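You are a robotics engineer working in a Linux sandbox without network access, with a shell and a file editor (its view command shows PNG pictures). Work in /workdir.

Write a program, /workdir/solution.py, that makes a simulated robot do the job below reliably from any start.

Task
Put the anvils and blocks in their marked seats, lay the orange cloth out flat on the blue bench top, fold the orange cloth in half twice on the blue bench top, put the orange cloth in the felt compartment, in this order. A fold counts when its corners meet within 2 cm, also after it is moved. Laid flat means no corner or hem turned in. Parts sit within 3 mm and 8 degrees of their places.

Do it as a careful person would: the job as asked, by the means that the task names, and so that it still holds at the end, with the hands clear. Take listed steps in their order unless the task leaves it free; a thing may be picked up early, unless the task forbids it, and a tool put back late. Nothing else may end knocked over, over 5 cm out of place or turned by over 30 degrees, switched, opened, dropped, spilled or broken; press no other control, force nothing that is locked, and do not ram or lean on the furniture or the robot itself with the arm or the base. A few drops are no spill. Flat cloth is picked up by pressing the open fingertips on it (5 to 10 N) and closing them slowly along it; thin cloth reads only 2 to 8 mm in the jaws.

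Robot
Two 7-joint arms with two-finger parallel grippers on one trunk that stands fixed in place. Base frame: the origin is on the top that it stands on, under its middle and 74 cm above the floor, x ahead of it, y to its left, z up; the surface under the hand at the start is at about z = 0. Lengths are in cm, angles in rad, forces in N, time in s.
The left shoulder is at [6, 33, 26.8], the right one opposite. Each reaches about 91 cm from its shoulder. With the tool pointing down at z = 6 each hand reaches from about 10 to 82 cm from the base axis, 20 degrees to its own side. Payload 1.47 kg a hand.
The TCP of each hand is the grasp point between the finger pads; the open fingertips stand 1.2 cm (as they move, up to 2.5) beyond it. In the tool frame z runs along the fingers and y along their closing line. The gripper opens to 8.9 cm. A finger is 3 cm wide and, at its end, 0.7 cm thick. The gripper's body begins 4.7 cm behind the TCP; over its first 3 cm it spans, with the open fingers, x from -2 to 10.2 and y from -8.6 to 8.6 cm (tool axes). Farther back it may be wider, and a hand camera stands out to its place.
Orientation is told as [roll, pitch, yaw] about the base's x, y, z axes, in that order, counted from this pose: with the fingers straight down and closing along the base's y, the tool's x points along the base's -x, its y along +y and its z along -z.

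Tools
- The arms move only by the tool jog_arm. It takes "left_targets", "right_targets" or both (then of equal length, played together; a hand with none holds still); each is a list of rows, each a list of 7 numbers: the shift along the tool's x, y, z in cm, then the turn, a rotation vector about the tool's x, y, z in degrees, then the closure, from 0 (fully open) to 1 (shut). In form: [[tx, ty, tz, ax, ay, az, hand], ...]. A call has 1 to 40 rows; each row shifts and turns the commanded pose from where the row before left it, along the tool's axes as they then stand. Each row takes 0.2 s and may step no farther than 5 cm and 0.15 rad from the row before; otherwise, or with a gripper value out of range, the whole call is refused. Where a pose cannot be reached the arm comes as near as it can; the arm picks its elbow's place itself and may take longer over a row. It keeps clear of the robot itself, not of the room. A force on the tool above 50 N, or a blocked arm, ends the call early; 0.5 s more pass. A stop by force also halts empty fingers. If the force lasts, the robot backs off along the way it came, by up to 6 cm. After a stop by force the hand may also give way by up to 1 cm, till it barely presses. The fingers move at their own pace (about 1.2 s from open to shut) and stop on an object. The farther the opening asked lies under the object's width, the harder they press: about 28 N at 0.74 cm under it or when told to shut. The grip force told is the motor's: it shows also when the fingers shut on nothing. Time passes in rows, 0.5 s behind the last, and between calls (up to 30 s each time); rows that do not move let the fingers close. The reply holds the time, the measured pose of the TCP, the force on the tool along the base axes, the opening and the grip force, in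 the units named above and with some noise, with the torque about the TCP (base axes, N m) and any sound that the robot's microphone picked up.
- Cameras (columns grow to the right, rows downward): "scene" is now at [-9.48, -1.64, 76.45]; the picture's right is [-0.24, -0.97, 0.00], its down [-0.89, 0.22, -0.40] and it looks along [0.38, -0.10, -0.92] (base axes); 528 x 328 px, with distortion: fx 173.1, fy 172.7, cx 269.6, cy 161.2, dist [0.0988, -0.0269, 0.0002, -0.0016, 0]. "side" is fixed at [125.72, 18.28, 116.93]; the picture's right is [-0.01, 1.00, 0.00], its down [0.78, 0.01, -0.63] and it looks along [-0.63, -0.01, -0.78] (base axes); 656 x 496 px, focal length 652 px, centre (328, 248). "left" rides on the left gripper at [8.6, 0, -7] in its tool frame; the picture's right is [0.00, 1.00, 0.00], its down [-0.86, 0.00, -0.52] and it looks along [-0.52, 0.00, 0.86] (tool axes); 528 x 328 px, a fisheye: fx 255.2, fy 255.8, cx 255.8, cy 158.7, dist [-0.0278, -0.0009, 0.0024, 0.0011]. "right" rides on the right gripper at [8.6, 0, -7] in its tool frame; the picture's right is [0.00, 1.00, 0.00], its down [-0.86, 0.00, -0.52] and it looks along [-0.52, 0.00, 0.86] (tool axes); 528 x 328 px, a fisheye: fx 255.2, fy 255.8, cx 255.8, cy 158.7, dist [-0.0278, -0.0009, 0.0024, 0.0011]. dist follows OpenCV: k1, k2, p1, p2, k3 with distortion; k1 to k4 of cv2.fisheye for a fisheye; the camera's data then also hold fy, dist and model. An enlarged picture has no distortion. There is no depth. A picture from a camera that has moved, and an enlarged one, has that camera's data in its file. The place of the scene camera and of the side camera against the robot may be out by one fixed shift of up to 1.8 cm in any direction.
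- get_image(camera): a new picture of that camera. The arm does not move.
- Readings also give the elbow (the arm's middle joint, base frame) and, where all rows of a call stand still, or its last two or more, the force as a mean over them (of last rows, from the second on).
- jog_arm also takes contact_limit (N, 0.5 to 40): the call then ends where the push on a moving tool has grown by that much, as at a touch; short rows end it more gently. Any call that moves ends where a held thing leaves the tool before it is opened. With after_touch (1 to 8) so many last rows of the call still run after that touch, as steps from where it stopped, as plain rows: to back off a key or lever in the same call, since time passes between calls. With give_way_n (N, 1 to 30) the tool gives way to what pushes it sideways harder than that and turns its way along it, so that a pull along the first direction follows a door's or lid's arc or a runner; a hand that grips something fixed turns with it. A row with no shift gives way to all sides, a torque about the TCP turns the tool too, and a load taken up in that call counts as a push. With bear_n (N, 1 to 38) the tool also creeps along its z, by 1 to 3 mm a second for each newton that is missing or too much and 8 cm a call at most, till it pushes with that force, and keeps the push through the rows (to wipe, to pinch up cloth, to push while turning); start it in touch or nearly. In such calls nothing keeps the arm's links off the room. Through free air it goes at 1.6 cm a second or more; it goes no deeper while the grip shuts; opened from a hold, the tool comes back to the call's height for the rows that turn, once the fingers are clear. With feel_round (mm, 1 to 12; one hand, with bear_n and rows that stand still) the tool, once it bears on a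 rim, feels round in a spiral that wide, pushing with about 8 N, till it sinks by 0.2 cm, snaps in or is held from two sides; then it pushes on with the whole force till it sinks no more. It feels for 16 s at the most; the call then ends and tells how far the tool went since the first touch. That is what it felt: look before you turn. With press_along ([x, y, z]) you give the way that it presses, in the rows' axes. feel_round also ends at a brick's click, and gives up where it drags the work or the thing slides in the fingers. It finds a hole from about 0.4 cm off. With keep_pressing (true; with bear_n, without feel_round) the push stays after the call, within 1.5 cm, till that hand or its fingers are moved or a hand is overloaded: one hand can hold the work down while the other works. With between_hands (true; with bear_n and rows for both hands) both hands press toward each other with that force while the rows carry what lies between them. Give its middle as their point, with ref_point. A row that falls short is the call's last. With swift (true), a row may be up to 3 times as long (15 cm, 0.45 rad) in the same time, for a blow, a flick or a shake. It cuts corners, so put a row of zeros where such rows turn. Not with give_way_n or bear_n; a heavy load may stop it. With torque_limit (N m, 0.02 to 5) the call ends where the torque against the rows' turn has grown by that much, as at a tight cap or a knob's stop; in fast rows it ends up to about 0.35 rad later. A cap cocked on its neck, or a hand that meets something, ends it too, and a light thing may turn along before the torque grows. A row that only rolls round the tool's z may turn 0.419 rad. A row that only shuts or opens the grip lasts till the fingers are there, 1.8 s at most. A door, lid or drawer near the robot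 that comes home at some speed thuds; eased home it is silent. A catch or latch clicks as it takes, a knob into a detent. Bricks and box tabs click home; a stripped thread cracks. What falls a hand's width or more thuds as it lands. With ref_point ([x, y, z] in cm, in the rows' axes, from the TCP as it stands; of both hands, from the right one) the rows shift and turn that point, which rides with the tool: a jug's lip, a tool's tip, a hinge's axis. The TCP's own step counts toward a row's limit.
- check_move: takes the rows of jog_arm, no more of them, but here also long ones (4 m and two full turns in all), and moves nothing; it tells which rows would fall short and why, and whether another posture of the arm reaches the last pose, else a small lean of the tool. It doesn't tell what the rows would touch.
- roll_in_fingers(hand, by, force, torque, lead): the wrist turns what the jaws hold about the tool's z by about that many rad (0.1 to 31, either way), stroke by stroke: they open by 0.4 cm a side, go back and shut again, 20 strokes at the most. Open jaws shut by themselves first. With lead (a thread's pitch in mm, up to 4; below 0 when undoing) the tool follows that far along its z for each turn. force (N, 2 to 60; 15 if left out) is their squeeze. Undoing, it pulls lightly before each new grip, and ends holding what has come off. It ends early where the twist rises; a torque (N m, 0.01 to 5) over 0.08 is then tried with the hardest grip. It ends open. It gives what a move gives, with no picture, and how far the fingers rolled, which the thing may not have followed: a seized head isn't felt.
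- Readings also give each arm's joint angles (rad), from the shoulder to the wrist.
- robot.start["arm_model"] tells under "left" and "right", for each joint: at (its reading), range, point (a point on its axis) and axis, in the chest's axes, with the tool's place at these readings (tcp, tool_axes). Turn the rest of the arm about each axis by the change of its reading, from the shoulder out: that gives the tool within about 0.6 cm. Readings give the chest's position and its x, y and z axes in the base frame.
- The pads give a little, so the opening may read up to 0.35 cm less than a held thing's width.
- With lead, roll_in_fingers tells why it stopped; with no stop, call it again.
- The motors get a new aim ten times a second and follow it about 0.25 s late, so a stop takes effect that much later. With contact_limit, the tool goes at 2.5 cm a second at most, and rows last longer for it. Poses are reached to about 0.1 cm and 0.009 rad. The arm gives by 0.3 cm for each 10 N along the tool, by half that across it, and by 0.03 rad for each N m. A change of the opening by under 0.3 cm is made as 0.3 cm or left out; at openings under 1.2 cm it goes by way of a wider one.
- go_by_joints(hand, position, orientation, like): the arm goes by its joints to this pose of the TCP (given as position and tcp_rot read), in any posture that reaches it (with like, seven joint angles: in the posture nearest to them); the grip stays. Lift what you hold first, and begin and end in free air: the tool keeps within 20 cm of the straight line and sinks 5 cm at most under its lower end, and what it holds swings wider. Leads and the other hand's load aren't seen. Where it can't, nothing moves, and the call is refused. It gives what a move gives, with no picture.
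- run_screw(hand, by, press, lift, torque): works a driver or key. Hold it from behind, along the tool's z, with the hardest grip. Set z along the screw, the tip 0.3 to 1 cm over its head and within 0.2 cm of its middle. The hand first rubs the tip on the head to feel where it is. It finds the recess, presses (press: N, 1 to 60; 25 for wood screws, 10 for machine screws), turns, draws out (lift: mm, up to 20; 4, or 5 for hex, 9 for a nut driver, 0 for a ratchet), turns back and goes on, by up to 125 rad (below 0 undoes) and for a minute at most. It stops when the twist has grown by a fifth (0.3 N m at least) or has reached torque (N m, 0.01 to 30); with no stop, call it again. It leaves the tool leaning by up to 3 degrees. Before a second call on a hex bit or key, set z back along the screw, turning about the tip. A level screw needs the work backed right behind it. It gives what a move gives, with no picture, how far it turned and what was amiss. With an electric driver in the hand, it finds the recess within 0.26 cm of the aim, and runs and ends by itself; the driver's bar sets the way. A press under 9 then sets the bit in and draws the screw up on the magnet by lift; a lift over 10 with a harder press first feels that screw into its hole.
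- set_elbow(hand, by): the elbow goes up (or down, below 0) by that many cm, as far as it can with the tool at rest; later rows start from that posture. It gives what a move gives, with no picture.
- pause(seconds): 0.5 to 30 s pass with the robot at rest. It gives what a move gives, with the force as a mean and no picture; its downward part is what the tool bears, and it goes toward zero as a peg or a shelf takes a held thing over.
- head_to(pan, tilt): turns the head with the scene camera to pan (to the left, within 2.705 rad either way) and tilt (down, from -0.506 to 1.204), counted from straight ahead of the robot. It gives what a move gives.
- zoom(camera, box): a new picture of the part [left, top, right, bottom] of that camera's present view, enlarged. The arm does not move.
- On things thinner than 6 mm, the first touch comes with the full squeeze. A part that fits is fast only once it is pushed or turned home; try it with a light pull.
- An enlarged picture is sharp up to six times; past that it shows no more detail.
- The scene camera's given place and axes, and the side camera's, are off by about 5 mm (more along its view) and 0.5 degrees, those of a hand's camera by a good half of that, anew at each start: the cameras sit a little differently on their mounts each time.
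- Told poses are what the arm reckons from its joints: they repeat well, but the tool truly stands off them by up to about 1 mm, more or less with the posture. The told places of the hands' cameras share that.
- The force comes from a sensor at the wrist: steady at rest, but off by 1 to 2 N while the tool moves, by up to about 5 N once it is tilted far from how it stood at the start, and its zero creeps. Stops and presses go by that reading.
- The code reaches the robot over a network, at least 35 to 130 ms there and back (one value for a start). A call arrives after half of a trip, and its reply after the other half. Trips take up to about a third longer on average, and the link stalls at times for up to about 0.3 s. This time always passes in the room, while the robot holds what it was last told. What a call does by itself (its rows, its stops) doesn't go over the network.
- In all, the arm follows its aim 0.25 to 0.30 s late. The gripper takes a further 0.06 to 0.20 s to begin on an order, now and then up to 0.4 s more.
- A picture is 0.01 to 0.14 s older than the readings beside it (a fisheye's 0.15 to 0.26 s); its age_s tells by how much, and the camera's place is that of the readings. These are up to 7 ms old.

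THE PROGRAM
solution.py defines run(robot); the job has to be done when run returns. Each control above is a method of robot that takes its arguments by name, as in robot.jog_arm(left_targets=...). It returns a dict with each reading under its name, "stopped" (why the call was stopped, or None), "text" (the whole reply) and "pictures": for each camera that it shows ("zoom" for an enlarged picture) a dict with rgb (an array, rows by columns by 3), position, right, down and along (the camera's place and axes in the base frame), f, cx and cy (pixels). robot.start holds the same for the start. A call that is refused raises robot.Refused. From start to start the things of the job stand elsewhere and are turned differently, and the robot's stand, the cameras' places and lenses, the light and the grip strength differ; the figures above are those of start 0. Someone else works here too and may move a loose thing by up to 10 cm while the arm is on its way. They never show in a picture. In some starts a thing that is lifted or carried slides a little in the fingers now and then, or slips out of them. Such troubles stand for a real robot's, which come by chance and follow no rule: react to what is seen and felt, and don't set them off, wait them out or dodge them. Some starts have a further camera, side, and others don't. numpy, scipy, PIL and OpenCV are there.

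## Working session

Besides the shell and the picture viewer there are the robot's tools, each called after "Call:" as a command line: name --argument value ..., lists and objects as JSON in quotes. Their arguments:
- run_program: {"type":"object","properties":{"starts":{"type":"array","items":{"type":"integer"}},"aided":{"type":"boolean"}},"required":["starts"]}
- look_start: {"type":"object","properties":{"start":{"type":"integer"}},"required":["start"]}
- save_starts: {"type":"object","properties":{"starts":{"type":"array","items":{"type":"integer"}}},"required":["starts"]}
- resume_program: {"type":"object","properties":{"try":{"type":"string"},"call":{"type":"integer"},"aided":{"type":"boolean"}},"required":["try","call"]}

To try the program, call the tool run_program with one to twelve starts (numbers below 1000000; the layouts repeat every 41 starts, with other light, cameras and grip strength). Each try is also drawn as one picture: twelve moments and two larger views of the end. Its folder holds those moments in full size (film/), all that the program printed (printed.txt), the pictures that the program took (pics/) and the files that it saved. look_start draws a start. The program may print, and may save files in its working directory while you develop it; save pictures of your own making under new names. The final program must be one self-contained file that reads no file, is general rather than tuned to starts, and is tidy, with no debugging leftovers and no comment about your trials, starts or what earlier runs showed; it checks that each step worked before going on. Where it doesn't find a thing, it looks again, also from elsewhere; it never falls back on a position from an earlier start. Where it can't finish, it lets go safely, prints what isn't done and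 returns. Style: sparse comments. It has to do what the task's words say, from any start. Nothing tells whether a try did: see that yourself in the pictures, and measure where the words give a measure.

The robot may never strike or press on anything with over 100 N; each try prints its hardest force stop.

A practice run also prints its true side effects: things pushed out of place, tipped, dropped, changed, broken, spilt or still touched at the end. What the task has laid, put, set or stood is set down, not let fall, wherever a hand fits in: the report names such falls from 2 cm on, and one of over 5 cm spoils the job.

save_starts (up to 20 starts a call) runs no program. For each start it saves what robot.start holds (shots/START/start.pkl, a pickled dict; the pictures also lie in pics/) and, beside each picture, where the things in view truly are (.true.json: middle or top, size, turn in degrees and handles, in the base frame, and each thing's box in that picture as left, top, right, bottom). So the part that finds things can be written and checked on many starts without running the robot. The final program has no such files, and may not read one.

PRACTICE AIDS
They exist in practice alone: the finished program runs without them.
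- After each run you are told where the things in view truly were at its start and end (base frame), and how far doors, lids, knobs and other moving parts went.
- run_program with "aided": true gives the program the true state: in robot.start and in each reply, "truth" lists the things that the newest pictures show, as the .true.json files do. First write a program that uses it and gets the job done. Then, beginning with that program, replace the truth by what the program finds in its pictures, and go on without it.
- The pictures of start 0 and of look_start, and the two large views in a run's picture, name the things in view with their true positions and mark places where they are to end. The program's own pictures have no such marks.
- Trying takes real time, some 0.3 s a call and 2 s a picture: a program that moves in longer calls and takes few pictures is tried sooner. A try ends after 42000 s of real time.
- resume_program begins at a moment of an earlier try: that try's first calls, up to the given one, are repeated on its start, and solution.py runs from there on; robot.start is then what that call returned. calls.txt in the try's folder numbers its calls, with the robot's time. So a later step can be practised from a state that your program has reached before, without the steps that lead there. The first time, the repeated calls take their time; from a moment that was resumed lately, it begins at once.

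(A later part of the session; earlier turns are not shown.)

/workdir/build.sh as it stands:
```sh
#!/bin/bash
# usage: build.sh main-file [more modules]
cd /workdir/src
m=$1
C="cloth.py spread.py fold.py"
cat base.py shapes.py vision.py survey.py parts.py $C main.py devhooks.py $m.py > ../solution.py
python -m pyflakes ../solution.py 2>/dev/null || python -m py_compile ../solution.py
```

```bash
cd /workdir; cat src/fold.py; cat mock.py
```

```text
BITE, CARRY_PITCH = 2.6, 0.8
TRAIN = 24.1
# The lower pad lifts a drooping hem along its arc, or it would fold it under: way outward, height and opening.
SCOOP = [(0.5, -2.0, 4.6), (1.0, -1.5, 4.0), (1.3, -0.9, 3.4), (1.4, -0.3, 2.8), (1.4, 0.1, 2.4), (1.3, 0.2, 2.4), (0.8, 0.2, 2.4),
         (0.3, 0.2, 2.4), *[(0, 0.2, width) for width in (2.4, 1.6, 0.8, 0, 0, 0)]]


def layer_corners(view, corner, inward, screens):
    """Where corners of cloth show in a view from in front, the clearest first: two sharp edges run inward round a bright wedge."""
    grid, angles = pixel_grid([220, 220]), np.radians(np.arange(-30, 31, 7.5))
    places = corner + 0.3 * UP + (grid * 0.04 - 3.2) @ [level(heading(inward) + s * np.pi / 4) for s in (-1, 1)]
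    red, _, blue = np.moveaxis(sample(blur(view.rgb, 0.9), view.project(places)), -1, 0)
    tone = np.log(red + 40) - 0.3 * np.log(blue + 40)
    slope, legs = np.dstack([cv2.Scharr(tone, -1, *d) / 32 for d in ((1, 0), (0, 1))]), {}
    for order, angle in product((1, -1), angles):
        along, across = level(angle)[:2][::order], level(angle + np.pi / 2)[:2][::order]
        rise = np.float32(slope @ across)
        edge = rise - 1.5 * np.abs(slope @ along) - np.max([sample(rise, grid + across * s) for s in (-2.5, 2.5)], 0).clip(0)
        edge = cv2.dilate(np.float32(np.clip(edge / 0.025, 0, 1)), np.ones((2, 2)))
        ahead, behind = (np.mean([sample(edge, grid + along * s) for s in steps], 0) for steps in (range(2, 9), range(-9, -3)))
        legs[order, angle] = ahead - 0.3 * behind
    score = blur(np.max([np.minimum(legs[1, a], legs[-1, b]) for a, b in product(angles, repeat=2) if -0.7 < a + b < 0.45], 0), 1)
    on_cloth = np.roll(red - blue, (-4, -4), (0, 1)) > 0.3 * np.percentile(red - blue, 90)
    peaks = (score == ndimage.maximum_filter(score, 13)) & (score > 0.55) & on_cloth
    found = places[peaks][np.argsort(-score[peaks])]
    return found[in_sight(view, found, 12) & ~hidden(screens, view.pose.p, found, -0.15)]


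def clasp_pose(tips, outward, pitch, width=0.0):
    """The right hand pitched over to take a hem between its jaws; tips is the end of the lower pad."""
    axes = tool_axes(heading(outward) - np.pi / 2, -outward * pitch)
    return tips_at(tips + axes[:, 1] * np.sign(axes[2, 1]) * width / 2, axes, width)


class EndHold(Hold):
    """The end of the once folded cloth: the left hand pinches its closed corner, the right clasps its open one."""

    def __init__(self, rig, corner, outward, width, gape=3.8):
        mouths = [corner - outward * (gape + ON_HEM) + np.cross(outward, UP) * by for by in (width - FINGER_IN + 0.5, FINGER_IN + 0.1)]
        super().__init__(rig, {h: (mouth, outward) for h, mouth in zip(HANDS, mouths)}, (1, -1), gape)
        self.pinching = ["left"]

    def tools(self, station):
        outward = level(station[3])
        lead = unit(UP * max(station[2], 2) + 2 * outward) * (self.depth - BITE - 0.55)
        return {**super().tools(station), "right": clasp_pose(self.mouth("right", station) + lead, outward, CARRY_PITCH)}


class Folding(Spreading):
    """Spreads the cloth, folds it twice and lays it on the felt.

    For a fold the cloth is hung up by one end, its free half is laid down backward, and the held end is brought forward onto it.
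    """

    def side_pinch(self, outline, side, offset):
        """A pinch across one side of the outline, offset along it from its middle."""
        outward, points = outline.facing(*side), outline.stretch(*side)
        spot = outline.at(side).mean(0) + np.cross(UP, outward) * offset
        near = points[np.argsort(norm(np.cross(points - spot, outward)))[:10]]
        return spot + outward * (((near - spot) @ outward).max() - GAPE - ON_HEM), outward

    def turning_point(self, hold, hem, outward):
        return hold.at(hem - outward * (TRAIN - hold.depth), 12, outward)

    def first_holds(self, outline):
        outward, hem = -self.across, self.place(-1, -5)
        side = max(outline.sides, key=lambda side: outline.facing(*side) @ self.way(-80))
        half = min(outline.length(*side) + 0.4, CLOTH_SIDE) / 2 - FINGER_IN
        hold = Hold(self.rig, {h: self.side_pinch(outline, side, SIDE[h] * half) for h in HANDS}, (1, 1), GAPE)
        hold.neat, drop, turning_point = True, CLOTH_SIDE - hold.depth, self.turning_point(hold, hem, outward)
        yield self.over_brink(hold, outward, drop, [turning_point])
        hold.descent = [hold.at(hem - outward * 9, 12, outward), turning_point]
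        yield hold.hang(hold.at(hem + outward * 9, drop + 3.2, outward))

    def free_corner(self, hand, guess, outward, sideways, bluntest):
        """Where a corner of the cloth's free end lies, or None if it is cut off or its layers have come apart."""
        view, axes = self.rig.close_up(hand, guess, 7), np.array([outward, sideways])
        points = view.on_level(np.argwhere(cloth_mask(view, self.site))[::3, ::-1], 0.2)
        points = points[~hidden(self.obstacles + view.fingers, view.pose.p, points, 0.3)] - guess
        points = points[(np.abs(points) < 6).all(1)] @ axes.T
        if len(points) < 200:
            return None
        a, b = points.T
        aside = np.percentile(b[a > np.percentile(a, 99.9) - 3.5], 99.8)
        corner = np.array([np.percentile(a[b > aside - 3.5], 99.8), aside])
        cut = corner.sum() - np.percentile(a + b, 99.98)
        split = norm(points[(a + 0.4 * b).argmax()] - points[(0.4 * a + b).argmax()])
        debug("corner", dict(keep=1, view=view, case=self.site.case), hand, self.site.case.inv()(guess + corner @ axes), *corner, cut, split, cloth_truth(self))
        return guess + corner @ axes if cut < bluntest and split < 2.0 and norm(corner) < 4 else None

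    def free_end(self, hold, bluntest):
        """The left and the right corner that lie before the hands, or None if they are not lying straight."""
        outward, corners = level(hold.station[3]), []
        for h in HANDS:
            sideways = np.cross(UP, outward) * hold.side * SIDE[h]
            guess = at_height(hold.mouth(h, hold.station), 0) + outward * (TRAIN - hold.depth) + sideways * FINGER_IN
            corners.append(self.free_corner(h if h in hold.pinching else "left", guess, outward, sideways, bluntest))
            if corners[-1] is None:
                return None
        hem, axis = corners[0] - corners[1], unit(at_height(np.mean(corners, 0) - hold.station[:3], 0))
        debug("square", norm(hem) - hold.span - 2 * FINGER_IN, hem @ axis)
        return corners if abs(norm(hem) - hold.span - 2 * FINGER_IN) < 2 and abs(hem @ axis) < 1.7 else None

    def lay_back(self, hold, bluntest):
        """Hang the cloth up and lay its free half down; gives that half's corners."""
        self.trail, self.held = None, []
        for way_up in (hold.rise, hold.rise[-2:], hold.rise[-2:]):
            self.carry(hold, way_up)
            self.tighten(hold)
            self.carry(hold, hold.descent, 3, rest=3)
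            corners = self.free_end(hold, bluntest)
            if corners:
                return corners
            debug("ACT", "re")
        self.follow(hold, glide([hold.station, hold.at(hold.station[:3] - 6 * level(hold.station[3]), 1.5)]))
        raise Trouble("the cloth's free end would not lie straight")

    def bring_over(self, hold, hem, outward, ground):
        """Carry the held end forward until it is at hem, and pin it there."""
        short = hold.depth - 1.3
        self.carry(hold, [hold.at(hem - outward * (short + by), z, outward) for by, z in ((6.5, 10.5), (1.5, 4.5), (0, 2.1))], 2.2)
        self.trail, self.last_seen, hold.ground = outward, hem - outward * CLOTH_SIDE / 4, ground
        self.land(hold)

    def corners_apart(self, stacks):
        """The hands that see corners which do not meet; a stack is its place, its number of corners, its diagonal and the view's heading."""
        rig, apart = self.rig, []
        goals = {h: camera_pose(place, 18, heading(self.way(sight)), 0.75) for h, (place, _, _, sight) in stacks.items()}
        rig.move({h: rig.route(h, goal, 8) for h, goal in goals.items()}, FULL_OPEN, step=4.8, swing=0.14, rest=2)
        for h, (place, count, diagonal, _) in stacks.items():
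            view = rig.close_up(h, place + self.way(diagonal), 4.5)
            corners = layer_corners(view, place, self.way(diagonal), self.obstacles)[:count]
            spread = norm(corners[:, None] - corners).max() if len(corners) else np.inf
            debug("front", dict(keep=1, view=view, case=self.site.case, corner=place, inward=self.way(diagonal)), h, len(corners), "SPREAD", float(spread), fold_error(15 if max(s[1] for s in stacks.values()) > 2 else 31), cloth_truth(self))
            if spread > 1.93:
                apart.append(h)
        return apart

    def inspect(self, stacks):
        """Make sure that the corners meet, if need be after pressing them flat."""
        apart = self.corners_apart(stacks)
        if len(stacks) == 2 and apart:
            self.look_from_above(self.last_seen, 20)
        for hand in apart:
            place, count, diagonal, _ = stacks[hand]
            self.pat(hand, place + self.way(diagonal) + UP * count * LAYER, -self.way(diagonal), 2.5)
            if len(apart) == 2:
                self.look_from_above(self.last_seen, 20)
        if apart and self.corners_apart(stacks):
            raise Trouble("the cloth's corners do not meet")

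    def checked(self, outline, length):
        debug("FOLDED", fold_error(length))
        if not (outline.is_rectangle(length, CLOTH_SIDE / 2, 2.2) and 0.935 < outline.share * 2 * CLOTH_SIDE / length < 1.11):
            raise Trouble("the cloth's layers do not lie evenly")
        return outline

    def first_fold(self, hold):
        """The fold is set a little askew, against the way in which the second fold will shift its layers."""
        debug("ACT", "f1")
        self.pinch(hold, 0.8)
        left, right = self.lay_back(hold, 1.4)
        line, hem = unit(left - right), (left + right) / 2
        self.bring_over(hold, hem + line * (1.05 + 0.4 * (hold.station[:3] - hem) @ line), level(heading(line) - np.pi / 2 + 0.035), 0)
        self.unpinch(hold, hold.gape + 0.2)
        self.inspect({"left": (left, 2, 135, 135), "right": (right, 2, 45, 45)})
        return self.checked(self.look(20, 0.3), CLOTH_SIDE)

    def slide(self, spot, layers, shift, spin=0.0):
        """Press the open fingertips on the folded cloth and move it over the bench as one piece."""
        rig, facing = self.rig, self.way(170 - np.degrees(max(spin, 0)))
        self.press_on(Hold(rig, {"left": (at_height(spot, (layers + 1) * LAYER / 2), facing)}, [-1], 7.0, sweep=0), 7.0)
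        start, shares = rig.pose("left"), np.linspace(0, 1, int(max(norm(shift) / 1.5, abs(spin) / 0.13)) + 5)[1:]
        rig.move({"left": [Pose(start.p + at_height(shift, 0) * s, turn(UP * spin * s) @ start.R) for s in shares]}, swing=0.149, rest=1)
        debug("slid", rig.force("left"))
        rig.stroke({"left": np.outer([0.5, 1.5, 4], UP)}, [7.0] * 3)

    def open_corner(self, outline):
        """Where the cloth's own corners meet on the side of the case, the way that side faces and its width."""
        edge, end = (max(outline.sides, key=lambda side: outline.facing(*side) @ -way) for way in (self.across, self.along))
        outward = unit(np.cross(outline.facing(*edge), UP) * outline.length(*edge) + outline.facing(*end) * outline.length(*end))
        axes, mark = np.array([outward, np.cross(UP, outward)]), outline.at(end[1])
        points = (outline.points - mark) @ axes.T
        return mark + points[norm(points) < 3.5].max(0) @ axes, outward, np.ptp(points[points[:, 0] > -5, 1])

    def clasp(self, outline, layers, spot, facing, angle, grasp):
        """Slide the open corner off the bench's edge into the right hand's waiting jaws.

        The fingers come in at angle to the cloth's side, and their tips reach grasp along it and across it.
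        """
        rig, length = self.rig, 2 * CLOTH_SIDE / layers
        corner, outward, _ = self.open_corner(outline)
        press, spin = np.array([-3.5 - 0.28 * length, -8.5, 0]), wrap(heading(facing) - heading(outward))
        start = corner + turn(UP * heading(outward)) @ press
        end = self.place(spot, self.brink + 1.2) + turn(UP * heading(facing)) @ press
        self.slide(start, layers, end - start, spin)
        self.last_seen = end + turn(UP * spin) @ (outline.middle - start)
        for _ in range(2):
            outline = self.checked(self.look(8 + 0.4 * length), length)
            self.brink = self.find_brink(outline.view, spot)
            corner, outward, width = self.open_corner(outline)
            inward, back = np.cross(outward, UP), level(heading(outward) + angle)
            tips, start = corner - grasp[0] * outward + grasp[1] * inward, corner + turn(UP * heading(outward)) @ press
            shift = inward * ((self.place(0, self.brink - 0.7) - tips - 1.55 * np.cross(back, UP)) @ self.across) / (inward @ self.across)
            debug("edge", self.brink, self.site.case.inv()(corner), np.degrees(heading(-outward) - heading(self.along)), width, norm(shift))
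            waiting = clasp_pose(tips + shift - 2.2 * UP, back, 1.3, 4.6)
            beside = waiting.shifted(-2.5 * self.across)
            if not (rig.move({"right": rig.route("right", beside.shifted(9 * UP), 14) + [beside.shifted(4.5 * UP)]}, 4.6, rest=1)
                    and rig.move({"right": [beside, waiting]}, step=0.5, contact_limit=12, rest=2)):
                raise Trouble("the right hand did not get to the bench's edge")
            debug("waiting", rig.force("right"), rig.state["right_joint angles"], rig.pose("right").p - waiting.p)
            self.slide(start, layers, shift)
            debug("hand", dict(keep=1, view=rig.close_up("right", tips + shift, 5), case=self.site.case), cloth_truth(self))
            away = level(heading(outward) + np.pi / 2 - angle)
            scoop = [clasp_pose(tips + shift + away * by + UP * z, back, 1.3, w).p - waiting.p for by, z, w in SCOOP]
            rig.stroke({"right": scoop}, [w for *_, w in SCOOP])
            debug("clasped", rig.width("right"), rig.force("right"))
            debug("hand", dict(keep=1, view=rig.close_up("right", tips + shift, 4), case=self.site.case), cloth_truth(self))
            if layers / 2 + 0.4 < rig.width("right") / LAYER < 2.3 * layers:
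                return corner + shift, outward, width
            rig.move({"right": waiting}, 4.6, rest=4)
            self.slide(start + shift, layers, -shift)
        raise Trouble("the right hand did not catch the cloth's corner")

    def unclasp(self, outward):
        way = (0, 0.3), (0, 0.6), (0, 0.7), (0.5, 0.7), (1.5, 0.8), (2.5, 1.1), (3.3, 1.8), (3.8, 3), (3.9, 6)
        self.rig.stroke({"right": [outward * by + UP * z for by, z in way]}, [2.0] * len(way))

    def second_fold(self, outline):
        debug("ACT", "f2")
        rig, outward = self.rig, -self.along
        hold = EndHold(rig, *self.clasp(outline, 2, -1, self.way(196), 0, (BITE, FINGER_IN)))
        rig.move({"right": hold.tools(hold.station)["right"]})
        self.pinch(hold, 0.9, 1.65 * LAYER)
        drop, top, start = CLOTH_SIDE - hold.depth, self.place(-16.5, -2.5), hold.station[:3]
        hold.rise = [hold.at(start, 8), hold.at(0.8 * start + 0.2 * top, drop + 3), hold.at(top, drop + 3, outward)]
        hold.descent = [hold.at(self.place(-5.5, -1.1), drop - 1.5, outward), hold.at(self.place(3.5, 0), drop - 7, outward),
                        self.turning_point(hold, self.place(-6, 0), outward)]
        closed, corner = self.lay_back(hold, 2.2)
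        line = unit(closed - corner)
        outward = np.cross(line, UP) * hold.side
        self.bring_over(hold, corner + 0.05 * outward + line * (hold.span / 2 + FINGER_IN - 0.95), unit(outward - 0.15 * line), 2 * LAYER)
        tips = corner - (BITE + 0.95) * outward + (FINGER_IN - 0.85) * line + 1.1 * UP
        rig.move({"right": clasp_pose(tips, outward, CARRY_PITCH)}, step=0.6)
        debug("peek", self, tips, rig.force("right"), self.site.case.inv()(rig.state["right_elbow"]))
        self.unclasp(outward)
        self.unpinch(hold, hold.gape - 0.6)
        self.inspect({"left": (closed, 2, -45, -78), "right": (corner, 4, 45, 45)})
        return self.checked(self.look(14, 0.3), CLOTH_SIDE / 2)

    def stow(self, outline):
        """Take the packet by its four corners, so that they stay together, and lay it on the felt."""
        debug("ACT", "st")
        rig, felt, outward = self.rig, self.site.case(FELT), self.way(-45)
        corner, facing, _ = self.clasp(outline, 4, -9, self.way(188), np.pi / 4, (2.3, 2.3))
        back, drop = level(heading(facing) + np.pi / 4), 18
        rig.move({"left": rig.route("left", Pose(self.place(-3, 12) + 28 * UP, tool_axes(heading(-self.across))))})
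        up = [clasp_pose(corner - back * by + UP * z, back, pitch) for by, z, pitch in ((5, 5, 1.0), (10, 14, 0.6))]
        up.append(clasp_pose(self.place(-9, -13) + UP * (drop + 9), self.way(255), 0.45))
        over, down = ([clasp_pose(felt + outward * by + UP * z, outward, 0.45) for by, z in way] for way in
                      (((-4, drop + 7), (-10, drop + 4), (-10.5, drop + 1.5)), ((-6, drop - 1.6), (2, 9), (6.1, 3.4), (7.5, 1.6))))
        self.trail = None
        for way, step, rest in ((up, 2.5, 0), (over, 2, 3), (down, 1.5, 1)):
            arrived = rig.move({"right": way}, step=step, rest=rest)
            self.last_seen = rig.pose("right").p
            debug("peek", self, rig.pose("right").p, rig.width("right"), rig.force("right"))
            if not (arrived and self.holds("right")):
                if self.holds("right") and self.last_seen[2] > 9:
                    rig.move({"right": rig.route("right", clasp_pose(self.place(-8, -5) + 2 * UP, back, 0.45), self.last_seen[2])}, step=2.5)
                raise Trouble("the cloth did not get to the felt")
        self.unclasp(outward)
        debug("peek", self, felt + 8 * outward)
        self.pat("right", felt + 10.4 * outward + 4 * LAYER * UP, outward, 1.5)
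        self.inspect({"right": (felt + 10.5 * outward, 4, 135, 135)})
        self.last_seen = felt
        outline = self.checked(self.look(14, FELT[2] + 0.3), CLOTH_SIDE / 2)
        debug("STOWED", np.abs(self.site.case.inv()(outline.points) - FELT).max(0), fold_error(15))
        if np.any(np.abs(self.site.case.inv()(outline.points) - FELT)[:, :2] > FELT_HALF + 0.3):
            raise Trouble("the cloth is not inside the felt compartment")

    def run(self):
        while True:
            self.steps_done = 0
            hold = self.spread(lambda outline: self.first_feasible(self.first_holds(outline)))
            try:
                self.steps_done = 1
                packet = self.second_fold(self.first_fold(hold))
                self.steps_done = 2
                return self.stow(packet)
            except (Trouble, self.rig.robot.Refused) as trouble:
                self.recover(trouble)
"""dry run of the cloth code: kinematics only, scripted outlines"""
import os,pickle,sys
os.makedirs('/tmp/mock',exist_ok=True); os.chdir('/tmp/mock')
exec(compile(open('/workdir/solution.py').read(),'/workdir/solution.py','exec'))
CASEP=Pose([27.635,-1.495,0],turn(UP*np.pi/4))
SCRIPT=[[(30,-8),(45,-6),(48,8),(34,8)],[(26,-8),(48,-4),(50,18),(27,21)],[(17,17),(33,-8),(50,16)],[(18,-13),(48,-13),(47,14),(44,16),(18,17.5)],[(18,-13),(47,-13),(49.2,-10.8),(49.2,18.2),(18,18.2)],[(16.8,-5.8),(47.5,-5.8),(47.5,9.5),(16.8,9.5)],[(18,-5),(33,-5),(33,10),(18,10)],[(-7.5,-4.5),(7.5,-4.5),(7.5,10.5),(-7.5,10.5)]]
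class Mock:
    class Refused(Exception): pass
    def __init__(s):
        s.start=pickle.load(open('/workdir/shots/%s/start.pkl'%(sys.argv[1] if len(sys.argv)>1 else 0),'rb')); s.s=dict(s.start); s.stage=0; s.closed=False; s.r=Rig(s)
    def jog_arm(s,left_targets=None,right_targets=None,**o):
        for h,rows in (('left',left_targets),('right',right_targets)):
            if rows is None: continue
            assert 1<=len(rows)<=40
            s.r.state=s.s; P=s.r.pose(h)
            for r in rows:
                assert norm(np.array(r[:3]))<=5 and norm(np.radians(r[3:6]))<=(.15 if norm(np.array(r[:5]))>1e-6 else .419) and 0<=r[6]<=1,r
                P=P@Pose(r[:3],turn(np.radians(r[3:6])))
                w=s.r.wrist_turn(h,P)
            s.s[h+'_position']=P.p.tolist(); s.s[h+'_tcp_rot']=Rotation.from_matrix(P.R@TOOL_DOWN).as_euler('xyz').tolist()
            s.s[h+'_width']=max([.2,.2,.2,.2,.2,.42,.8,.8][min(s.stage,7)],(1-r[6])*8.9); s.s[h+'_joint angles']=[0]*6+[w*SIDE[h]]
            s.low=min(getattr(s,'low',9),min((1-r[6])*8.9 for r in rows)); s.s[h+'_ft_force']=[0,0,max(0,(tip_reach(s.s[h+'_width'])-P.p[2]+.1)/.03)]
            n=len(rows)
        c=rows[-1][6]==1 if rows else left_targets[-1][6]==1
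        if s.stage>8: raise OutOfTime()
        s.closed=c; s.s['time']+=n*.2+.7
        s.s.update(stopped=None,text=''); return dict(s.s)
    def check_move(s,**k): return dict(text='every row is in reach')
    def get_image(s,camera):
        s.r.state=s.s; P=s.r.pose(camera); p=dict(s.start['pictures'][camera])
        R=P.R@np.array([[0,1,0],[-.856,0,-.517],[-.517,0,.856]]).T
        p.update(position=P(CAMERA_AT),right=R[:,0],down=R[:,1],along=R[:,2]); return dict(pictures={camera:p})
    def zoom(s,camera,box):
        p=s.get_image(camera)['pictures'][camera]; k=528/(box[2]-box[0])*.9
        p.update(model=None,f=p['f']*k,fy=p['f']*k,cx=(p['cx']-(box[0]+box[2])/2)*k+264,cy=(p['cy']-(box[1]+box[3])/2)*k+264,rgb=np.full((528,528,3),(90,120,170),np.uint8))
        q=View(p).project(CASEP([(u,v,.6+1.8*(s.stage>6)) for u,v in SCRIPT[min(s.stage,7)]]))
        cv2.fillPoly(p['rgb'],[np.clip(q,-5e3,5e3).astype(np.int32)],(220,130,30)); return dict(pictures=dict(zoom=p))
def fake_site(self,rig):
    self.rig=rig; self.case=CASEP; self.views=[]; b=self.bench=Bench.__new__(Bench); b.plan=Plan(CASEP.p,85,.5)
    q=CASEP.inv()(b.plan.points); b.map=clearance((abs(q[...,0]-15.1)<60)&(abs(q[...,1]-9.1)<35.5),.5)
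Site.__init__=fake_site
Seating.__init__=lambda *a:None; Seating.run=lambda *a:None
Folding.free_corner=lambda s,h,g,*a:g
CNT=iter([3,3,0,0,3,3,0,0,3,0]+[0]*99)
layer_corners=lambda v,c,*a:np.array([c,c+next(CNT)])
peek=lambda *a:None
Folding.find_brink=lambda *a:-26.8; Site.measure=lambda *a:None
_sl=Folding.slide
def sl(self,spot,layers,shift,spin=0.0):
    _sl(self,spot,layers,shift,spin); k=min(self.rig.robot.stage,7)
    P=CASEP([(u,v,0) for u,v in SCRIPT[k]]); P=(P-spot)@turn(UP*spin).T+spot+shift
    SCRIPT[k]=[tuple(p[:2]) for p in CASEP.inv()(P)]
Folding.slide=sl
_db=debug
def debug(tag,*a):
    _db(tag,*a); r=DEV['rig'].robot
    if tag=='pinched' or tag=='clasped' and r.stage==6: r.stage+=1
    if tag=='ACT' and a[0]=='i': SCRIPT[4]=[(18,-13),(49.2,-13),(49.2,18.2),(18,18.2)]
    if tag=='ACT' and a[0]=='DONE': SCRIPT[7]=SCRIPT[7]
run(Mock())
print(*[l[:900 if 'CRASH' in l else 150] for l in open('log.txt') if ' jog:' not in l and 'peek' not in l and 'ed: {' not in l and 'down:' not in l and ' no:' not in l and 'hand:' not in l and 'closed' not in l and 'slid' not in l][-int(os.environ.get('N',70)):],sep='')
```

```bash
cd /workdir; python - <<'E'
s=open('mock.py').read()
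s=s.replace("[(18,-5),(33,-5),(33,10),(18,10)],[(-7.5,-4.5),(7.5,-4.5),(7.5,10.5),(-7.5,10.5)]","[(18,-5),(33.6,-5),(33.6,10.6),(18,10.6)],[(-7.8,-5),(7.8,-5),(7.8,10.6),(-7.8,10.6)]")
open('mock.py','w').write(s)
E
./build.sh run_cloth; N=45 python mock.py 6
```

```text
The parts are seated and the folded cloth is in the felt compartment.
[127 2] look: #14 986.90 [[31.1, 31.3, 29.1, 31.3], [0.1, 2.1, 0.1, 0.1], [1.7, 1.7, 2.4, 1.7]] None
[127 2] ACT: i [ 48.67 -12.05   0.  ]
[138 2] look: #15 990.58 [[31.3, 31.0, 31.3, 31.3], [0.3, 0.1, 0.2, 0.1], [1.7, 1.7, 1.7, 1.7]] None
[138 2] ACT: f1
[147 2] pinched: [0.2, 0.2] [0.0, 0.0]
[157 3] square: 0.00 -0.00
[170 3] front: #19 left 2 SPREAD 5.20 None None
[170 3] front: #20 right 2 SPREAD 5.20 None None
[176 3] ACT: i [47.42 -4.27  0.22]
[187 3] ACT: i [17.63 -4.27  0.22]
[206 3] front: #21 left 2 SPREAD 0.00 None None
[206 3] front: #22 right 2 SPREAD 0.00 None None
[213 3] look: #23 474.97 [[15.2, 30.5, 15.3, 30.7], [0.2, 0.1, 0.2, 0.2], [1.7, 1.7, 1.7, 1.7]] None
[213 3] FOLDED: None
[213 3] ACT: f2
[227 3] look: #24 476.58 [[15.2, 30.7, 15.1, 30.9], [0.1, 0.1, 0.1, 0.2], [1.6, 1.7, 1.7, 1.7]] None
[227 3] FOLDED: None
[227 3] edge: -26.80 [ 32.51 -25.66   0.  ] 16.08 15.42 5.89
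[237 3] waiting: [ 0.    0.   59.41] [0, 0, 0, 0, 0, 0, np.float64(0.7545420254767676)] [ 0.  0. -0.]
[250 3] clasped: 0.42 [ 0.    0.   56.92]
[259 3] pinched: [0.42] [0.0]
[268 3] square: -0.00 -0.00
[285 3] front: #31 left 2 SPREAD 5.20 None None
[285 3] front: #32 right 2 SPREAD 5.20 None None
[291 3] ACT: i [28.23  7.23  0.22]
[302 3] ACT: i [28.23 -7.18  0.44]
[323 3] front: #33 left 2 SPREAD 0.00 None None
[323 3] front: #34 right 2 SPREAD 0.00 None None
[329 4] look: #35 191.51 [[15.9, 13.7, 15.6, 10.3], [0.1, 0.1, 0.1, 0.0], [1.9, 1.4, 1.6, 1.6]] None
[331 4] look: #36 245.67 [[15.4, 15.4, 15.4, 15.5], [0.2, 0.2, 0.2, 0.1], [1.7, 1.7, 1.7, 1.7]] None
[331 4] FOLDED: None
[331 4] ACT: st
[345 4] look: #37 248.37 [[15.5, 15.6, 15.7, 15.7], [0.0, 0.1, 0.1, 0.2], [1.7, 1.6, 1.6, 1.6]] None
[345 4] FOLDED: None
[345 4] edge: -26.80 [ 24.46 -25.69   0.  ] 7.75 15.77 5.37
[354 4] waiting: [ 0.    0.   59.41] [0, 0, 0, 0, 0, 0, np.float64(-0.05558829571045809)] [ 0.  0. -0.]
[367 4] clasped: 0.80 [ 0.    0.   57.61]
[387 4] ACT: i [ 7.35 -4.55  2.24]
[401 4] front: #44 right 2 SPREAD 5.20 None None
[401 4] ACT: i [ 6.72 -3.92  2.24]
[417 4] front: #45 right 2 SPREAD 0.00 None None
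[428 5] look: #46 247.61 [[15.6, 15.6, 15.6, 15.4], [0.1, 0.1, 0.2, 0.0], [1.6, 1.7, 1.7, 1.7]] None
[428 5] FOLDED: None
[428 5] STOWED: [7.91 7.94 1.8 ] None
[436 5] ACT: DONE None
```

```bash
cd /workdir; cp solution.py runs/solution_036.py
```

```text
(no output)
```

Call:
run_program --starts '[85,86,87,89,90,91,93,94,129,136,143,186]' --aided true

```text
start 85: the program ran to its end; ended at 316 s after 129 calls; force stops 0; side effects: anvil cloth is still touched; picture: runs/036_start85/film.png
truly, at the start (base frame, cm): flat anvil middle [47.2, -7.6, 3.2], turned 45.0 degrees; vee anvil middle [39.2, -14.1, 3.4], turned 114.0 degrees; steel hardness block middle [32.4, -26.0, 1.8], turned -83.0 degrees; brass hardness block middle [46.1, -15.9, 1.5], turned 129.0 degrees; orange cloth middle [57.9, 18.9, 2.3], its own corners [[50.8, 20.7, 1.8], [59.0, 27.8, 0.1], [56.1, 25.2, 0.2], [58.7, 9.3, 0.1]], 22% lying open; blue bench top top [31.8, 15.6, 0.0], turned 45.0 degrees; felt compartment top [25.6, 0.5, 1.8], turned 45.0 degrees; anvil case middle [27.6, -1.5, 2.7], turned 45.0 degrees; anvil case work board middle [30.0, -3.9, 1.7], turned 45.0 degrees
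truly, at the end (base frame, cm): flat anvil middle [47.2, -7.6, 3.2], turned 45.0 degrees; vee anvil middle [39.2, -14.1, 3.4], turned 114.0 degrees; steel hardness block middle [32.4, -26.0, 1.8], turned -83.0 degrees; brass hardness block middle [46.1, -15.9, 1.5], turned 129.0 degrees; orange cloth middle [41.9, 8.9, 17.4], its own corners [[47.4, 3.7, 2.0], [46.5, 4.9, 1.5], [46.5, 2.5, 32.0], [45.0, 2.7, 32.7]], 7% lying open; blue bench top top [31.8, 15.6, 0.0], turned 45.0 degrees; felt compartment top [25.6, 0.5, 1.8], turned 45.0 degrees; anvil case middle [27.6, -1.5, 2.7], turned 45.0 degrees; anvil case work board middle [30.0, -3.9, 1.7], turned 45.0 degrees

start 86: the program ran to its end; ended at 319 s after 125 calls; force stops 0; side effects: anvil cloth is still touched; picture: runs/036_start86/film.png
truly, at the start (base frame, cm): flat anvil middle [50.9, -7.6, 3.0], turned -77.0 degrees; vee anvil middle [44.5, -19.8, 1.6], turned -113.0 degrees; steel hardness block middle [33.4, -21.4, 2.1], turned 45.0 degrees; brass hardness block middle [42.6, -12.2, 2.1], turned 45.0 degrees; orange cloth middle [56.9, 26.0, 2.1], its own corners [[48.4, 23.3, 2.2], [57.3, 35.3, 0.1], [56.0, 30.0, 5.5], [56.2, 16.0, 0.1]], 27% lying open; blue bench top top [31.8, 15.6, 0.0], turned 45.0 degrees; felt compartment top [25.6, 0.5, 1.8], turned 45.0 degrees; anvil case middle [27.6, -1.5, 2.7], turned 45.0 degrees; anvil case work board middle [30.1, -3.9, 1.7], turned 45.0 degrees
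truly, at the end (base frame, cm): flat anvil middle [50.9, -7.6, 3.0], turned -77.0 degrees; vee anvil middle [44.5, -19.8, 1.6], turned -113.0 degrees; steel hardness block middle [33.4, -21.4, 2.1], turned 45.0 degrees; brass hardness block middle [42.6, -12.2, 2.1], turned 45.0 degrees; orange cloth middle [45.8, 26.2, 0.5], its own corners [[38.7, 14.2, 0.4], [34.0, 12.5, 0.1], [63.2, 22.9, 0.1], [60.0, 36.0, 0.5]], 49% lying open; blue bench top top [31.8, 15.6, 0.0], turned 45.0 degrees; felt compartment top [25.6, 0.5, 1.8], turned 45.0 degrees; anvil case middle [27.6, -1.5, 2.7], turned 45.0 degrees; anvil case work board middle [30.1, -3.9, 1.7], turned 45.0 degrees
the cloth's corners do not meet; trying again

start 87: the program ran to its end; ended at 287 s after 118 calls; force stops 0; side effects: anvil cloth is still touched; picture: runs/036_start87/film.png
truly, at the start (base frame, cm): flat anvil middle [47.2, -7.6, 3.2], turned 45.0 degrees; vee anvil middle [40.1, -18.7, 3.4], turned -152.0 degrees; steel hardness block middle [31.9, -23.0, 2.1], turned -180.0 degrees; brass hardness block middle [44.9, -14.2, 2.1], turned 3.0 degrees; orange cloth middle [59.3, 20.1, 2.1], its own corners [[52.5, 24.6, 1.6], [64.7, 26.7, 0.1], [60.0, 28.7, 1.7], [55.9, 11.0, 0.1]], 23% lying open; blue bench top top [31.8, 15.6, 0.0], turned 45.0 degrees; felt compartment top [25.6, 0.5, 1.8], turned 45.0 degrees; anvil case middle [27.6, -1.5, 2.7], turned 45.0 degrees; anvil case work board middle [30.1, -3.9, 1.7], turned 45.0 degrees
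truly, at the end (base frame, cm): flat anvil middle [47.2, -7.6, 3.2], turned 45.0 degrees; vee anvil middle [40.1, -18.7, 3.4], turned -152.0 degrees; steel hardness block middle [31.9, -23.0, 2.1], turned -180.0 degrees; brass hardness block middle [44.9, -14.2, 2.1], turned 3.0 degrees; orange cloth middle [38.0, 30.6, 22.2], its own corners [[26.4, 22.2, 6.9], [48.1, 41.3, 7.8], [50.1, 40.6, 31.8], [33.0, 25.8, 32.2]], 10% lying open; blue bench top top [31.8, 15.6, 0.0], turned 45.0 degrees; felt compartment top [25.6, 0.5, 1.8], turned 45.0 degrees; anvil case middle [27.6, -1.5, 2.7], turned 45.0 degrees
the fingers did not catch the cloth; trying again
the fingers did not catch the cloth; trying again

start 89: the program ran to its end; ended at 288 s after 124 calls; force stops 0; side effects: anvil cloth is still touched; picture: runs/036_start89/film.png
truly, at the start (base frame, cm): flat anvil middle [51.6, -9.6, 1.8], turned 12.0 degrees; vee anvil middle [39.2, -20.1, 3.4], turned -50.0 degrees; steel hardness block middle [33.4, -21.4, 2.1], turned 45.0 degrees; brass hardness block middle [44.7, -12.7, 2.1], turned -130.0 degrees; orange cloth middle [65.9, 21.5, 2.2], its own corners [[58.5, 21.8, 0.7], [69.7, 29.6, 2.3], [66.0, 25.4, 5.8], [64.1, 7.4, 0.1]], 26% lying open; blue bench top top [31.8, 15.6, 0.0], turned 45.0 degrees; felt compartment top [25.6, 0.5, 1.8], turned 45.0 degrees; anvil case middle [27.6, -1.5, 2.7], turned 45.0 degrees; anvil case work board middle [30.0, -3.9, 1.7], turned 45.0 degrees
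truly, at the end (base frame, cm): flat anvil middle [51.6, -9.6, 1.8], turned 12.0 degrees; vee anvil middle [39.2, -20.1, 3.4], turned -50.0 degrees; steel hardness block middle [33.4, -21.4, 2.1], turned 45.0 degrees; brass hardness block middle [44.7, -12.7, 2.1], turned -130.0 degrees; orange cloth middle [55.9, 26.3, 4.5], its own corners [[51.8, 11.4, 0.2], [52.5, 12.2, 0.1], [65.7, 24.9, 14.5], [64.1, 25.1, 15.5]], 34% lying open; blue bench top top [31.8, 15.6, 0.0], turned 45.0 degrees; felt compartment top [25.6, 0.5, 1.8], turned 45.0 degrees
the fingers did not catch the cloth; trying again

start 90: the program ran to its end; ended at 263 s after 108 calls; force stops 0; side effects: anvil cloth is still touched; picture: runs/036_start90/film.png
truly, at the start (base frame, cm): flat anvil middle [50.6, -8.1, 3.0], turned 69.0 degrees; vee anvil middle [38.0, -16.8, 3.5], turned 45.0 degrees; steel hardness block middle [30.5, -24.4, 1.7], turned -112.0 degrees; brass hardness block middle [43.6, -14.5, 2.1], turned -137.0 degrees; orange cloth middle [56.1, 30.2, 2.4], its own corners [[49.0, 32.2, 2.2], [59.1, 38.1, 0.1], [52.4, 35.8, 4.3], [55.2, 21.1, 0.1]], 23% lying open; blue bench top top [31.8, 15.6, 0.0], turned 45.0 degrees; felt compartment top [25.6, 0.5, 1.8], turned 45.0 degrees; anvil case middle [27.6, -1.5, 2.7], turned 45.0 degrees; anvil case work board middle [30.1, -3.9, 1.7], turned 45.0 degrees
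truly, at the end (base frame, cm): flat anvil middle [50.6, -8.1, 3.0], turned 69.0 degrees; vee anvil middle [38.0, -16.8, 3.5], turned 45.0 degrees; steel hardness block middle [30.5, -24.4, 1.7], turned -112.0 degrees; brass hardness block middle [43.6, -14.5, 2.1], turned -137.0 degrees; orange cloth middle [53.3, 28.2, 0.8], its own corners [[39.7, 21.8, 0.6], [50.3, 45.7, 2.1], [42.3, 21.4, 0.3], [65.4, 12.9, 0.5]], 46% lying open; blue bench top top [31.8, 15.6, 0.0], turned 45.0 degrees; felt compartment top [25.6, 0.5, 1.8], turned 45.0 degrees; anvil case middle [27.6, -1.5, 2.7], turned 45.0 degrees; anvil case work board middle [30.1, -3.9, 1.7], turned 45.0 degrees

start 91: the program ran to its end; ended at 293 s after 126 calls; force stops 0; side effects: none; picture: runs/036_start91/film.png
truly, at the start (base frame, cm): flat anvil middle [47.2, -7.6, 3.2], turned 45.0 degrees; vee anvil middle [42.9, -19.4, 1.6], turned -46.0 degrees; steel hardness block middle [33.2, -25.2, 2.1], turned -26.0 degrees; brass hardness block middle [42.6, -12.2, 2.1], turned 45.0 degrees; orange cloth middle [55.4, 29.2, 2.2], its own corners [[46.9, 30.1, 2.0], [58.6, 36.9, 0.1], [52.4, 35.7, 3.9], [54.2, 19.8, 0.1]], 22% lying open; blue bench top top [31.8, 15.6, 0.0], turned 45.0 degrees; felt compartment top [25.6, 0.5, 1.8], turned 45.0 degrees; anvil case middle [27.6, -1.5, 2.7], turned 45.0 degrees; anvil case work board middle [30.1, -3.9, 1.7], turned 45.0 degrees
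truly, at the end (base frame, cm): flat anvil middle [47.2, -7.6, 3.2], turned 45.0 degrees; vee anvil middle [42.9, -19.4, 1.6], turned -46.0 degrees; steel hardness block middle [33.2, -25.2, 2.1], turned -26.0 degrees; brass hardness block middle [42.6, -12.2, 2.1], turned 45.0 degrees; orange cloth middle [50.0, 22.8, 0.2], its own corners [[66.6, 27.6, 0.1], [66.3, 29.4, 1.2], [44.6, 6.6, 0.1], [42.8, 7.1, 0.1]], 51% lying open; blue bench top top [31.8, 15.6, 0.0], turned 45.0 degrees; felt compartment top [25.6, 0.5, 1.8], turned 45.0 degrees; anvil case middle [27.6, -1.5, 2.7], turned 45.0 degrees; anvil case work board middle [30.1, -3.9, 1.7], turned 45.0 degrees

start 93: the program ran to its end; ended at 283 s after 124 calls; force stops 0; side effects: anvil cloth is still touched; picture: runs/036_start93/film.png
truly, at the start (base frame, cm): flat anvil middle [47.2, -7.6, 3.2], turned 45.0 degrees; vee anvil middle [25.0, -19.0, 2.1], turned 46.0 degrees; steel hardness block middle [34.1, -26.8, 1.6], turned -56.0 degrees; brass hardness block middle [42.6, -12.2, 2.1], turned 45.0 degrees; orange cloth middle [55.3, 19.8, 2.1], its own corners [[47.7, 21.7, 3.1], [60.5, 26.1, 0.1], [53.1, 27.3, 4.0], [47.5, 13.1, 0.1]], 21% lying open; blue bench top top [31.8, 15.6, 0.0], turned 45.0 degrees; felt compartment top [25.6, 0.5, 1.8], turned 45.0 degrees; anvil case middle [27.6, -1.5, 2.7], turned 45.0 degrees; anvil case work board middle [30.1, -3.9, 1.7], turned 45.0 degrees
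truly, at the end (base frame, cm): flat anvil middle [47.2, -7.6, 3.2], turned 45.0 degrees; vee anvil middle [25.0, -19.0, 2.1], turned 46.0 degrees; steel hardness block middle [34.1, -26.8, 1.6], turned -56.0 degrees; brass hardness block middle [42.6, -12.2, 2.1], turned 45.0 degrees; orange cloth middle [51.4, 21.9, 0.4], its own corners [[52.6, 12.2, 0.9], [51.7, 12.1, 0.2], [52.8, 11.8, 0.1], [53.5, 12.3, 1.6]], 24% lying open; blue bench top top [31.8, 15.6, 0.0], turned 45.0 degrees; felt compartment top [25.6, 0.5, 1.8], turned 45.0 degrees; anvil case middle [27.6, -1.5, 2.7], turned 45.0 degrees; anvil case work board middle [30.1, -3.9, 1.7], turned 45.0 degrees

start 94: the program ran to its end; ended at 276 s after 121 calls; force stops 0; side effects: none; picture: runs/036_start94/film.png
truly, at the start (base frame, cm): flat anvil middle [28.5, -27.4, 3.0], turned -52.0 degrees; vee anvil middle [34.4, -20.3, 3.5], turned 45.0 degrees; steel hardness block middle [21.4, -23.5, 1.5], turned 54.0 degrees; brass hardness block middle [39.0, -15.7, 2.1], turned 45.0 degrees; orange cloth middle [53.1, 18.0, 2.2], its own corners [[44.2, 19.4, 1.6], [53.3, 24.5, 2.2], [49.7, 24.7, 4.2], [51.7, 8.6, 0.1]], 23% lying open; blue bench top top [28.3, 12.0, 0.0], turned 45.0 degrees; felt compartment top [22.1, -3.0, 1.8], turned 45.0 degrees; anvil case middle [24.1, -5.0, 2.7], turned 45.0 degrees; anvil case work board middle [26.5, -7.4, 1.7], turned 45.0 degrees
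truly, at the end (base frame, cm): flat anvil middle [28.5, -27.4, 3.0], turned -52.0 degrees; vee anvil middle [34.4, -20.3, 3.5], turned 45.0 degrees; steel hardness block middle [21.4, -23.5, 1.5], turned 54.0 degrees; brass hardness block middle [39.0, -15.7, 2.1], turned 45.0 degrees; orange cloth middle [51.9, 24.1, 0.3], its own corners [[68.6, 28.0, 0.5], [44.5, 8.7, 0.1], [46.0, 8.1, 0.1], [65.3, 32.5, 0.2]], 48% lying open; blue bench top top [28.3, 12.0, 0.0], turned 45.0 degrees; felt compartment top [22.1, -3.0, 1.8], turned 45.0 degrees; anvil case middle [24.1, -5.0, 2.7], turned 45.0 degrees; anvil case work board middle [26.5, -7.4, 1.7], turned 45.0 degrees

start 129: the program ran to its end; ended at 289 s after 120 calls; force stops 0; side effects: anvil cloth is still touched; picture: runs/036_start129/film.png
truly, at the start (base frame, cm): flat anvil middle [48.7, -9.9, 3.0], turned 65.0 degrees; vee anvil middle [38.0, -16.8, 3.5], turned 45.0 degrees; steel hardness block middle [33.4, -21.4, 2.1], turned 45.0 degrees; brass hardness block middle [42.6, -12.2, 2.1], turned 45.0 degrees; orange cloth middle [61.1, 23.1, 2.3], its own corners [[53.0, 24.2, 3.0], [61.9, 31.8, 2.1], [61.1, 28.2, 5.4], [57.2, 14.4, 0.1]], 22% lying open; blue bench top top [31.8, 15.6, 0.0], turned 45.0 degrees; felt compartment top [25.6, 0.5, 1.8], turned 45.0 degrees; anvil case middle [27.6, -1.5, 2.7], turned 45.0 degrees; anvil case work board middle [30.0, -3.9, 1.7], turned 45.0 degrees
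truly, at the end (base frame, cm): flat anvil middle [48.7, -9.9, 3.0], turned 65.0 degrees; vee anvil middle [38.0, -16.8, 3.5], turned 45.0 degrees; steel hardness block middle [33.4, -21.4, 2.1], turned 45.0 degrees; brass hardness block middle [42.6, -12.2, 2.1], turned 45.0 degrees; orange cloth middle [40.4, 33.1, 19.1], its own corners [[31.3, 20.4, 4.5], [50.3, 44.6, 4.5], [51.3, 42.8, 29.8], [30.8, 22.4, 30.0]], 8% lying open; blue bench top top [31.8, 15.6, 0.0], turned 45.0 degrees; felt compartment top [25.6, 0.5, 1.8], turned 45.0 degrees; anvil case middle [27.6, -1.5, 2.7], turned 45.0 degrees; anvil case work board middle [30.0, -3.9, 1.7], turned 45.0 degrees
the cloth's corners do not meet; trying again

start 136: the program ran to its end; ended at 299 s after 133 calls; force stops 0; side effects: anvil cloth is still touched; picture: runs/036_start136/film.png
truly, at the start (base frame, cm): flat anvil middle [52.7, -8.3, 1.8], turned -35.0 degrees; vee anvil middle [37.6, -21.6, 3.3], turned -105.0 degrees; steel hardness block middle [30.8, -25.4, 1.6], turned -67.0 degrees; brass hardness block middle [44.5, -13.4, 2.1], turned 139.0 degrees; orange cloth middle [53.4, 25.9, 2.2], its own corners [[46.0, 26.8, 1.1], [56.4, 34.9, 1.1], [52.7, 29.6, 6.4], [51.9, 15.5, 0.1]], 24% lying open; blue bench top top [31.8, 15.6, 0.0], turned 45.0 degrees; felt compartment top [25.6, 0.5, 1.8], turned 45.0 degrees; anvil case middle [27.6, -1.5, 2.7], turned 45.0 degrees; anvil case work board middle [30.1, -3.9, 1.7], turned 45.0 degrees
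truly, at the end (base frame, cm): flat anvil middle [52.7, -8.3, 1.8], turned -35.0 degrees; vee anvil middle [37.6, -21.6, 3.3], turned -105.0 degrees; steel hardness block middle [30.8, -25.4, 1.6], turned -67.0 degrees; brass hardness block middle [44.5, -13.4, 2.1], turned 139.0 degrees; orange cloth middle [49.9, 21.3, 0.4], its own corners [[64.3, 29.8, 0.1], [46.2, 6.5, 0.1], [42.5, 5.8, 0.1], [66.1, 26.3, 0.1]], 47% lying open; blue bench top top [31.8, 15.6, 0.0], turned 45.0 degrees; felt compartment top [25.6, 0.5, 1.8], turned 45.0 degrees; anvil case work board middle [30.1, -3.9, 1.7], turned 45.0 degrees; anvil case middle [27.6, -1.5, 2.7], turned 45.0 degrees
the cloth's layers do not lie evenly; trying again

start 143: the program ran to its end; ended at 294 s after 131 calls; force stops 0; side effects: anvil cloth is still touched; picture: runs/036_start143/film.png
truly, at the start (base frame, cm): flat anvil middle [52.4, -8.6, 1.8], turned 168.0 degrees; vee anvil middle [39.7, -19.1, 3.4], turned -10.0 degrees; steel hardness block middle [35.1, -26.5, 1.6], turned 167.0 degrees; brass hardness block middle [42.6, -12.2, 2.1], turned 45.0 degrees; orange cloth middle [54.9, 24.3, 1.9], its own corners [[48.7, 21.3, 2.5], [54.1, 32.1, 0.1], [56.1, 32.3, 0.5], [52.5, 14.4, 0.1]], 27% lying open; blue bench top top [31.8, 15.6, 0.0], turned 45.0 degrees; felt compartment top [25.6, 0.5, 1.8], turned 45.0 degrees; anvil case middle [27.6, -1.5, 2.7], turned 45.0 degrees; anvil case work board middle [30.1, -3.9, 1.7], turned 45.0 degrees
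truly, at the end (base frame, cm): flat anvil middle [52.4, -8.6, 1.8], turned 168.0 degrees; vee anvil middle [39.7, -19.1, 3.4], turned -10.0 degrees; steel hardness block middle [35.1, -26.5, 1.6], turned 167.0 degrees; brass hardness block middle [42.6, -12.2, 2.1], turned 45.0 degrees; orange cloth middle [49.8, 23.4, 0.3], its own corners [[42.2, 9.6, 0.2], [63.8, 32.3, 0.1], [66.0, 29.2, 0.1], [43.9, 6.8, 0.1]], 48% lying open; blue bench top top [31.8, 15.6, 0.0], turned 45.0 degrees; felt compartment top [25.6, 0.5, 1.8], turned 45.0 degrees; anvil case middle [27.6, -1.5, 2.7], turned 45.0 degrees; anvil case work board middle [30.1, -3.9, 1.7], turned 45.0 degrees
the cloth's layers do not lie evenly; trying again

start 186: the program ran to its end; ended at 288 s after 119 calls; force stops 0; side effects: anvil cloth is still touched; picture: runs/036_start186/film.png
truly, at the start (base frame, cm): flat anvil middle [45.7, -16.2, 1.6], turned 62.0 degrees; vee anvil middle [30.9, -23.8, 3.5], turned 45.0 degrees; steel hardness block middle [26.2, -29.5, 2.1], turned 12.0 degrees; brass hardness block middle [38.8, -20.4, 2.1], turned 39.0 degrees; orange cloth middle [51.7, 15.5, 2.2], its own corners [[44.2, 17.2, 0.4], [56.2, 23.8, 1.3], [50.1, 22.5, 4.5], [49.0, 7.4, 0.1]], 23% lying open; blue bench top top [24.7, 8.5, 0.0], turned 45.0 degrees; felt compartment top [18.6, -6.5, 1.8], turned 45.0 degrees; anvil case middle [20.6, -8.6, 2.7], turned 45.0 degrees; anvil case work board middle [23.0, -11.0, 1.7], turned 45.0 degrees
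truly, at the end (base frame, cm): flat anvil middle [45.7, -16.2, 1.6], turned 62.0 degrees; vee anvil middle [30.9, -23.8, 3.5], turned 45.0 degrees; steel hardness block middle [26.2, -29.5, 2.1], turned 12.0 degrees; brass hardness block middle [38.8, -20.4, 2.1], turned 39.0 degrees; orange cloth middle [53.6, 21.5, 0.2], its own corners [[54.8, 43.4, 0.1], [75.2, 20.8, 0.1], [52.5, -0.7, 0.0], [32.4, 22.7, 0.1]], 98% lying open; blue bench top top [24.7, 8.5, 0.0], turned 45.0 degrees; felt compartment top [18.6, -6.5, 1.8], turned 45.0 degrees; anvil case work board middle [23.0, -11.0, 1.7], turned 45.0 degrees; anvil case middle [20.6, -8.6, 2.7], turned 45.0 degrees
```

```bash
cd /workdir; cat seq.py; python seq.py 036
```

```text
"""seq.py run : one line per start with the cloth actions and the share lying open after each"""
import sys,glob,re
for f in sorted(glob.glob(f'runs/{int(sys.argv[1]):03d}_start*/log.txt'),key=lambda f:int(re.search(r'start(\d+)',f)[1])):
    o=[]
    for l in open(f):
        t=l.split('] ',1)[1]
        if t.startswith('look'):
            m=re.search(r'#(\d+) (\d+)',t); o.append(f'{int(m[2])//10}')
        elif t.startswith('draw out'): o.append('D')
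        elif t.startswith('spread'): o.append('S')
        elif t.startswith('ACT'): o.append(t.split()[1])
        elif t.startswith('TROUBLE'): o.append('!'+''.join(w[0] for w in t.split()[2:]))
        elif t.startswith(('FOLDED','STOWED')): o.append(t[0]+'='+t.split()[-1].strip(')'))
        elif 'out of reach' in t and not t.startswith('CRASH'): o.append('short')
        elif t.startswith('CRASH') and 'OutOfTime' not in t: o.append('CRASH')
    print(re.search(r'start(\d+)',f)[1]+':',' '.join(o))
85: 21 D 34 D 58 R- 80 He 94 i 94 He 98 f1 49 F=1.75 f2 49 F=1.66
86: 25 D 31 D 41 R+ 60 R+ 82 He 96 f1 i !ccdnm 49 R+e
87: 21 D 36 R- 42 R+ 62 D 38 R+ !fdnctc 40 R+ !fdnctc 40 R- 46 R+ 79 H-
89: 23 D 30 R- !fdnctc 33 R- 59 R+ 86 H- 94 f1 49 F=1.68 f2 49 F=1.58
90: 21 D 40 R+e 41 R+ 42 R+ 39 D 45 R+e 39 D
91: 20 D 39 R+ 34 R- 80 He 79 He 78 He 97 f1 i
93: 18 D 39 R- 42 R+ 91 H- 94 f1 49 F=1.71 f2 49 F=1.73
94: 22 D 33 R+ 50 D 58 R+e 80 H- 95 He 95 f1 re
129: 21 D 32 R+ 84 He 75 He 88 He 98 f1 i !ccdnm 46 R-
136: 22 D 42 R- 84 He 87 He 95 f1 48 F=1.94 !cldnle 48 R- 94 f1 i i
143: 25 D 40 R- 66 R+ 88 He 98 f1 49 F=1.99 !cldnle 49 R+e 61 R- 98 f1
186: 22 D 31 D 38 R+ 49 R- 76 He 85 He 92 i 96 H- 96 f1
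```

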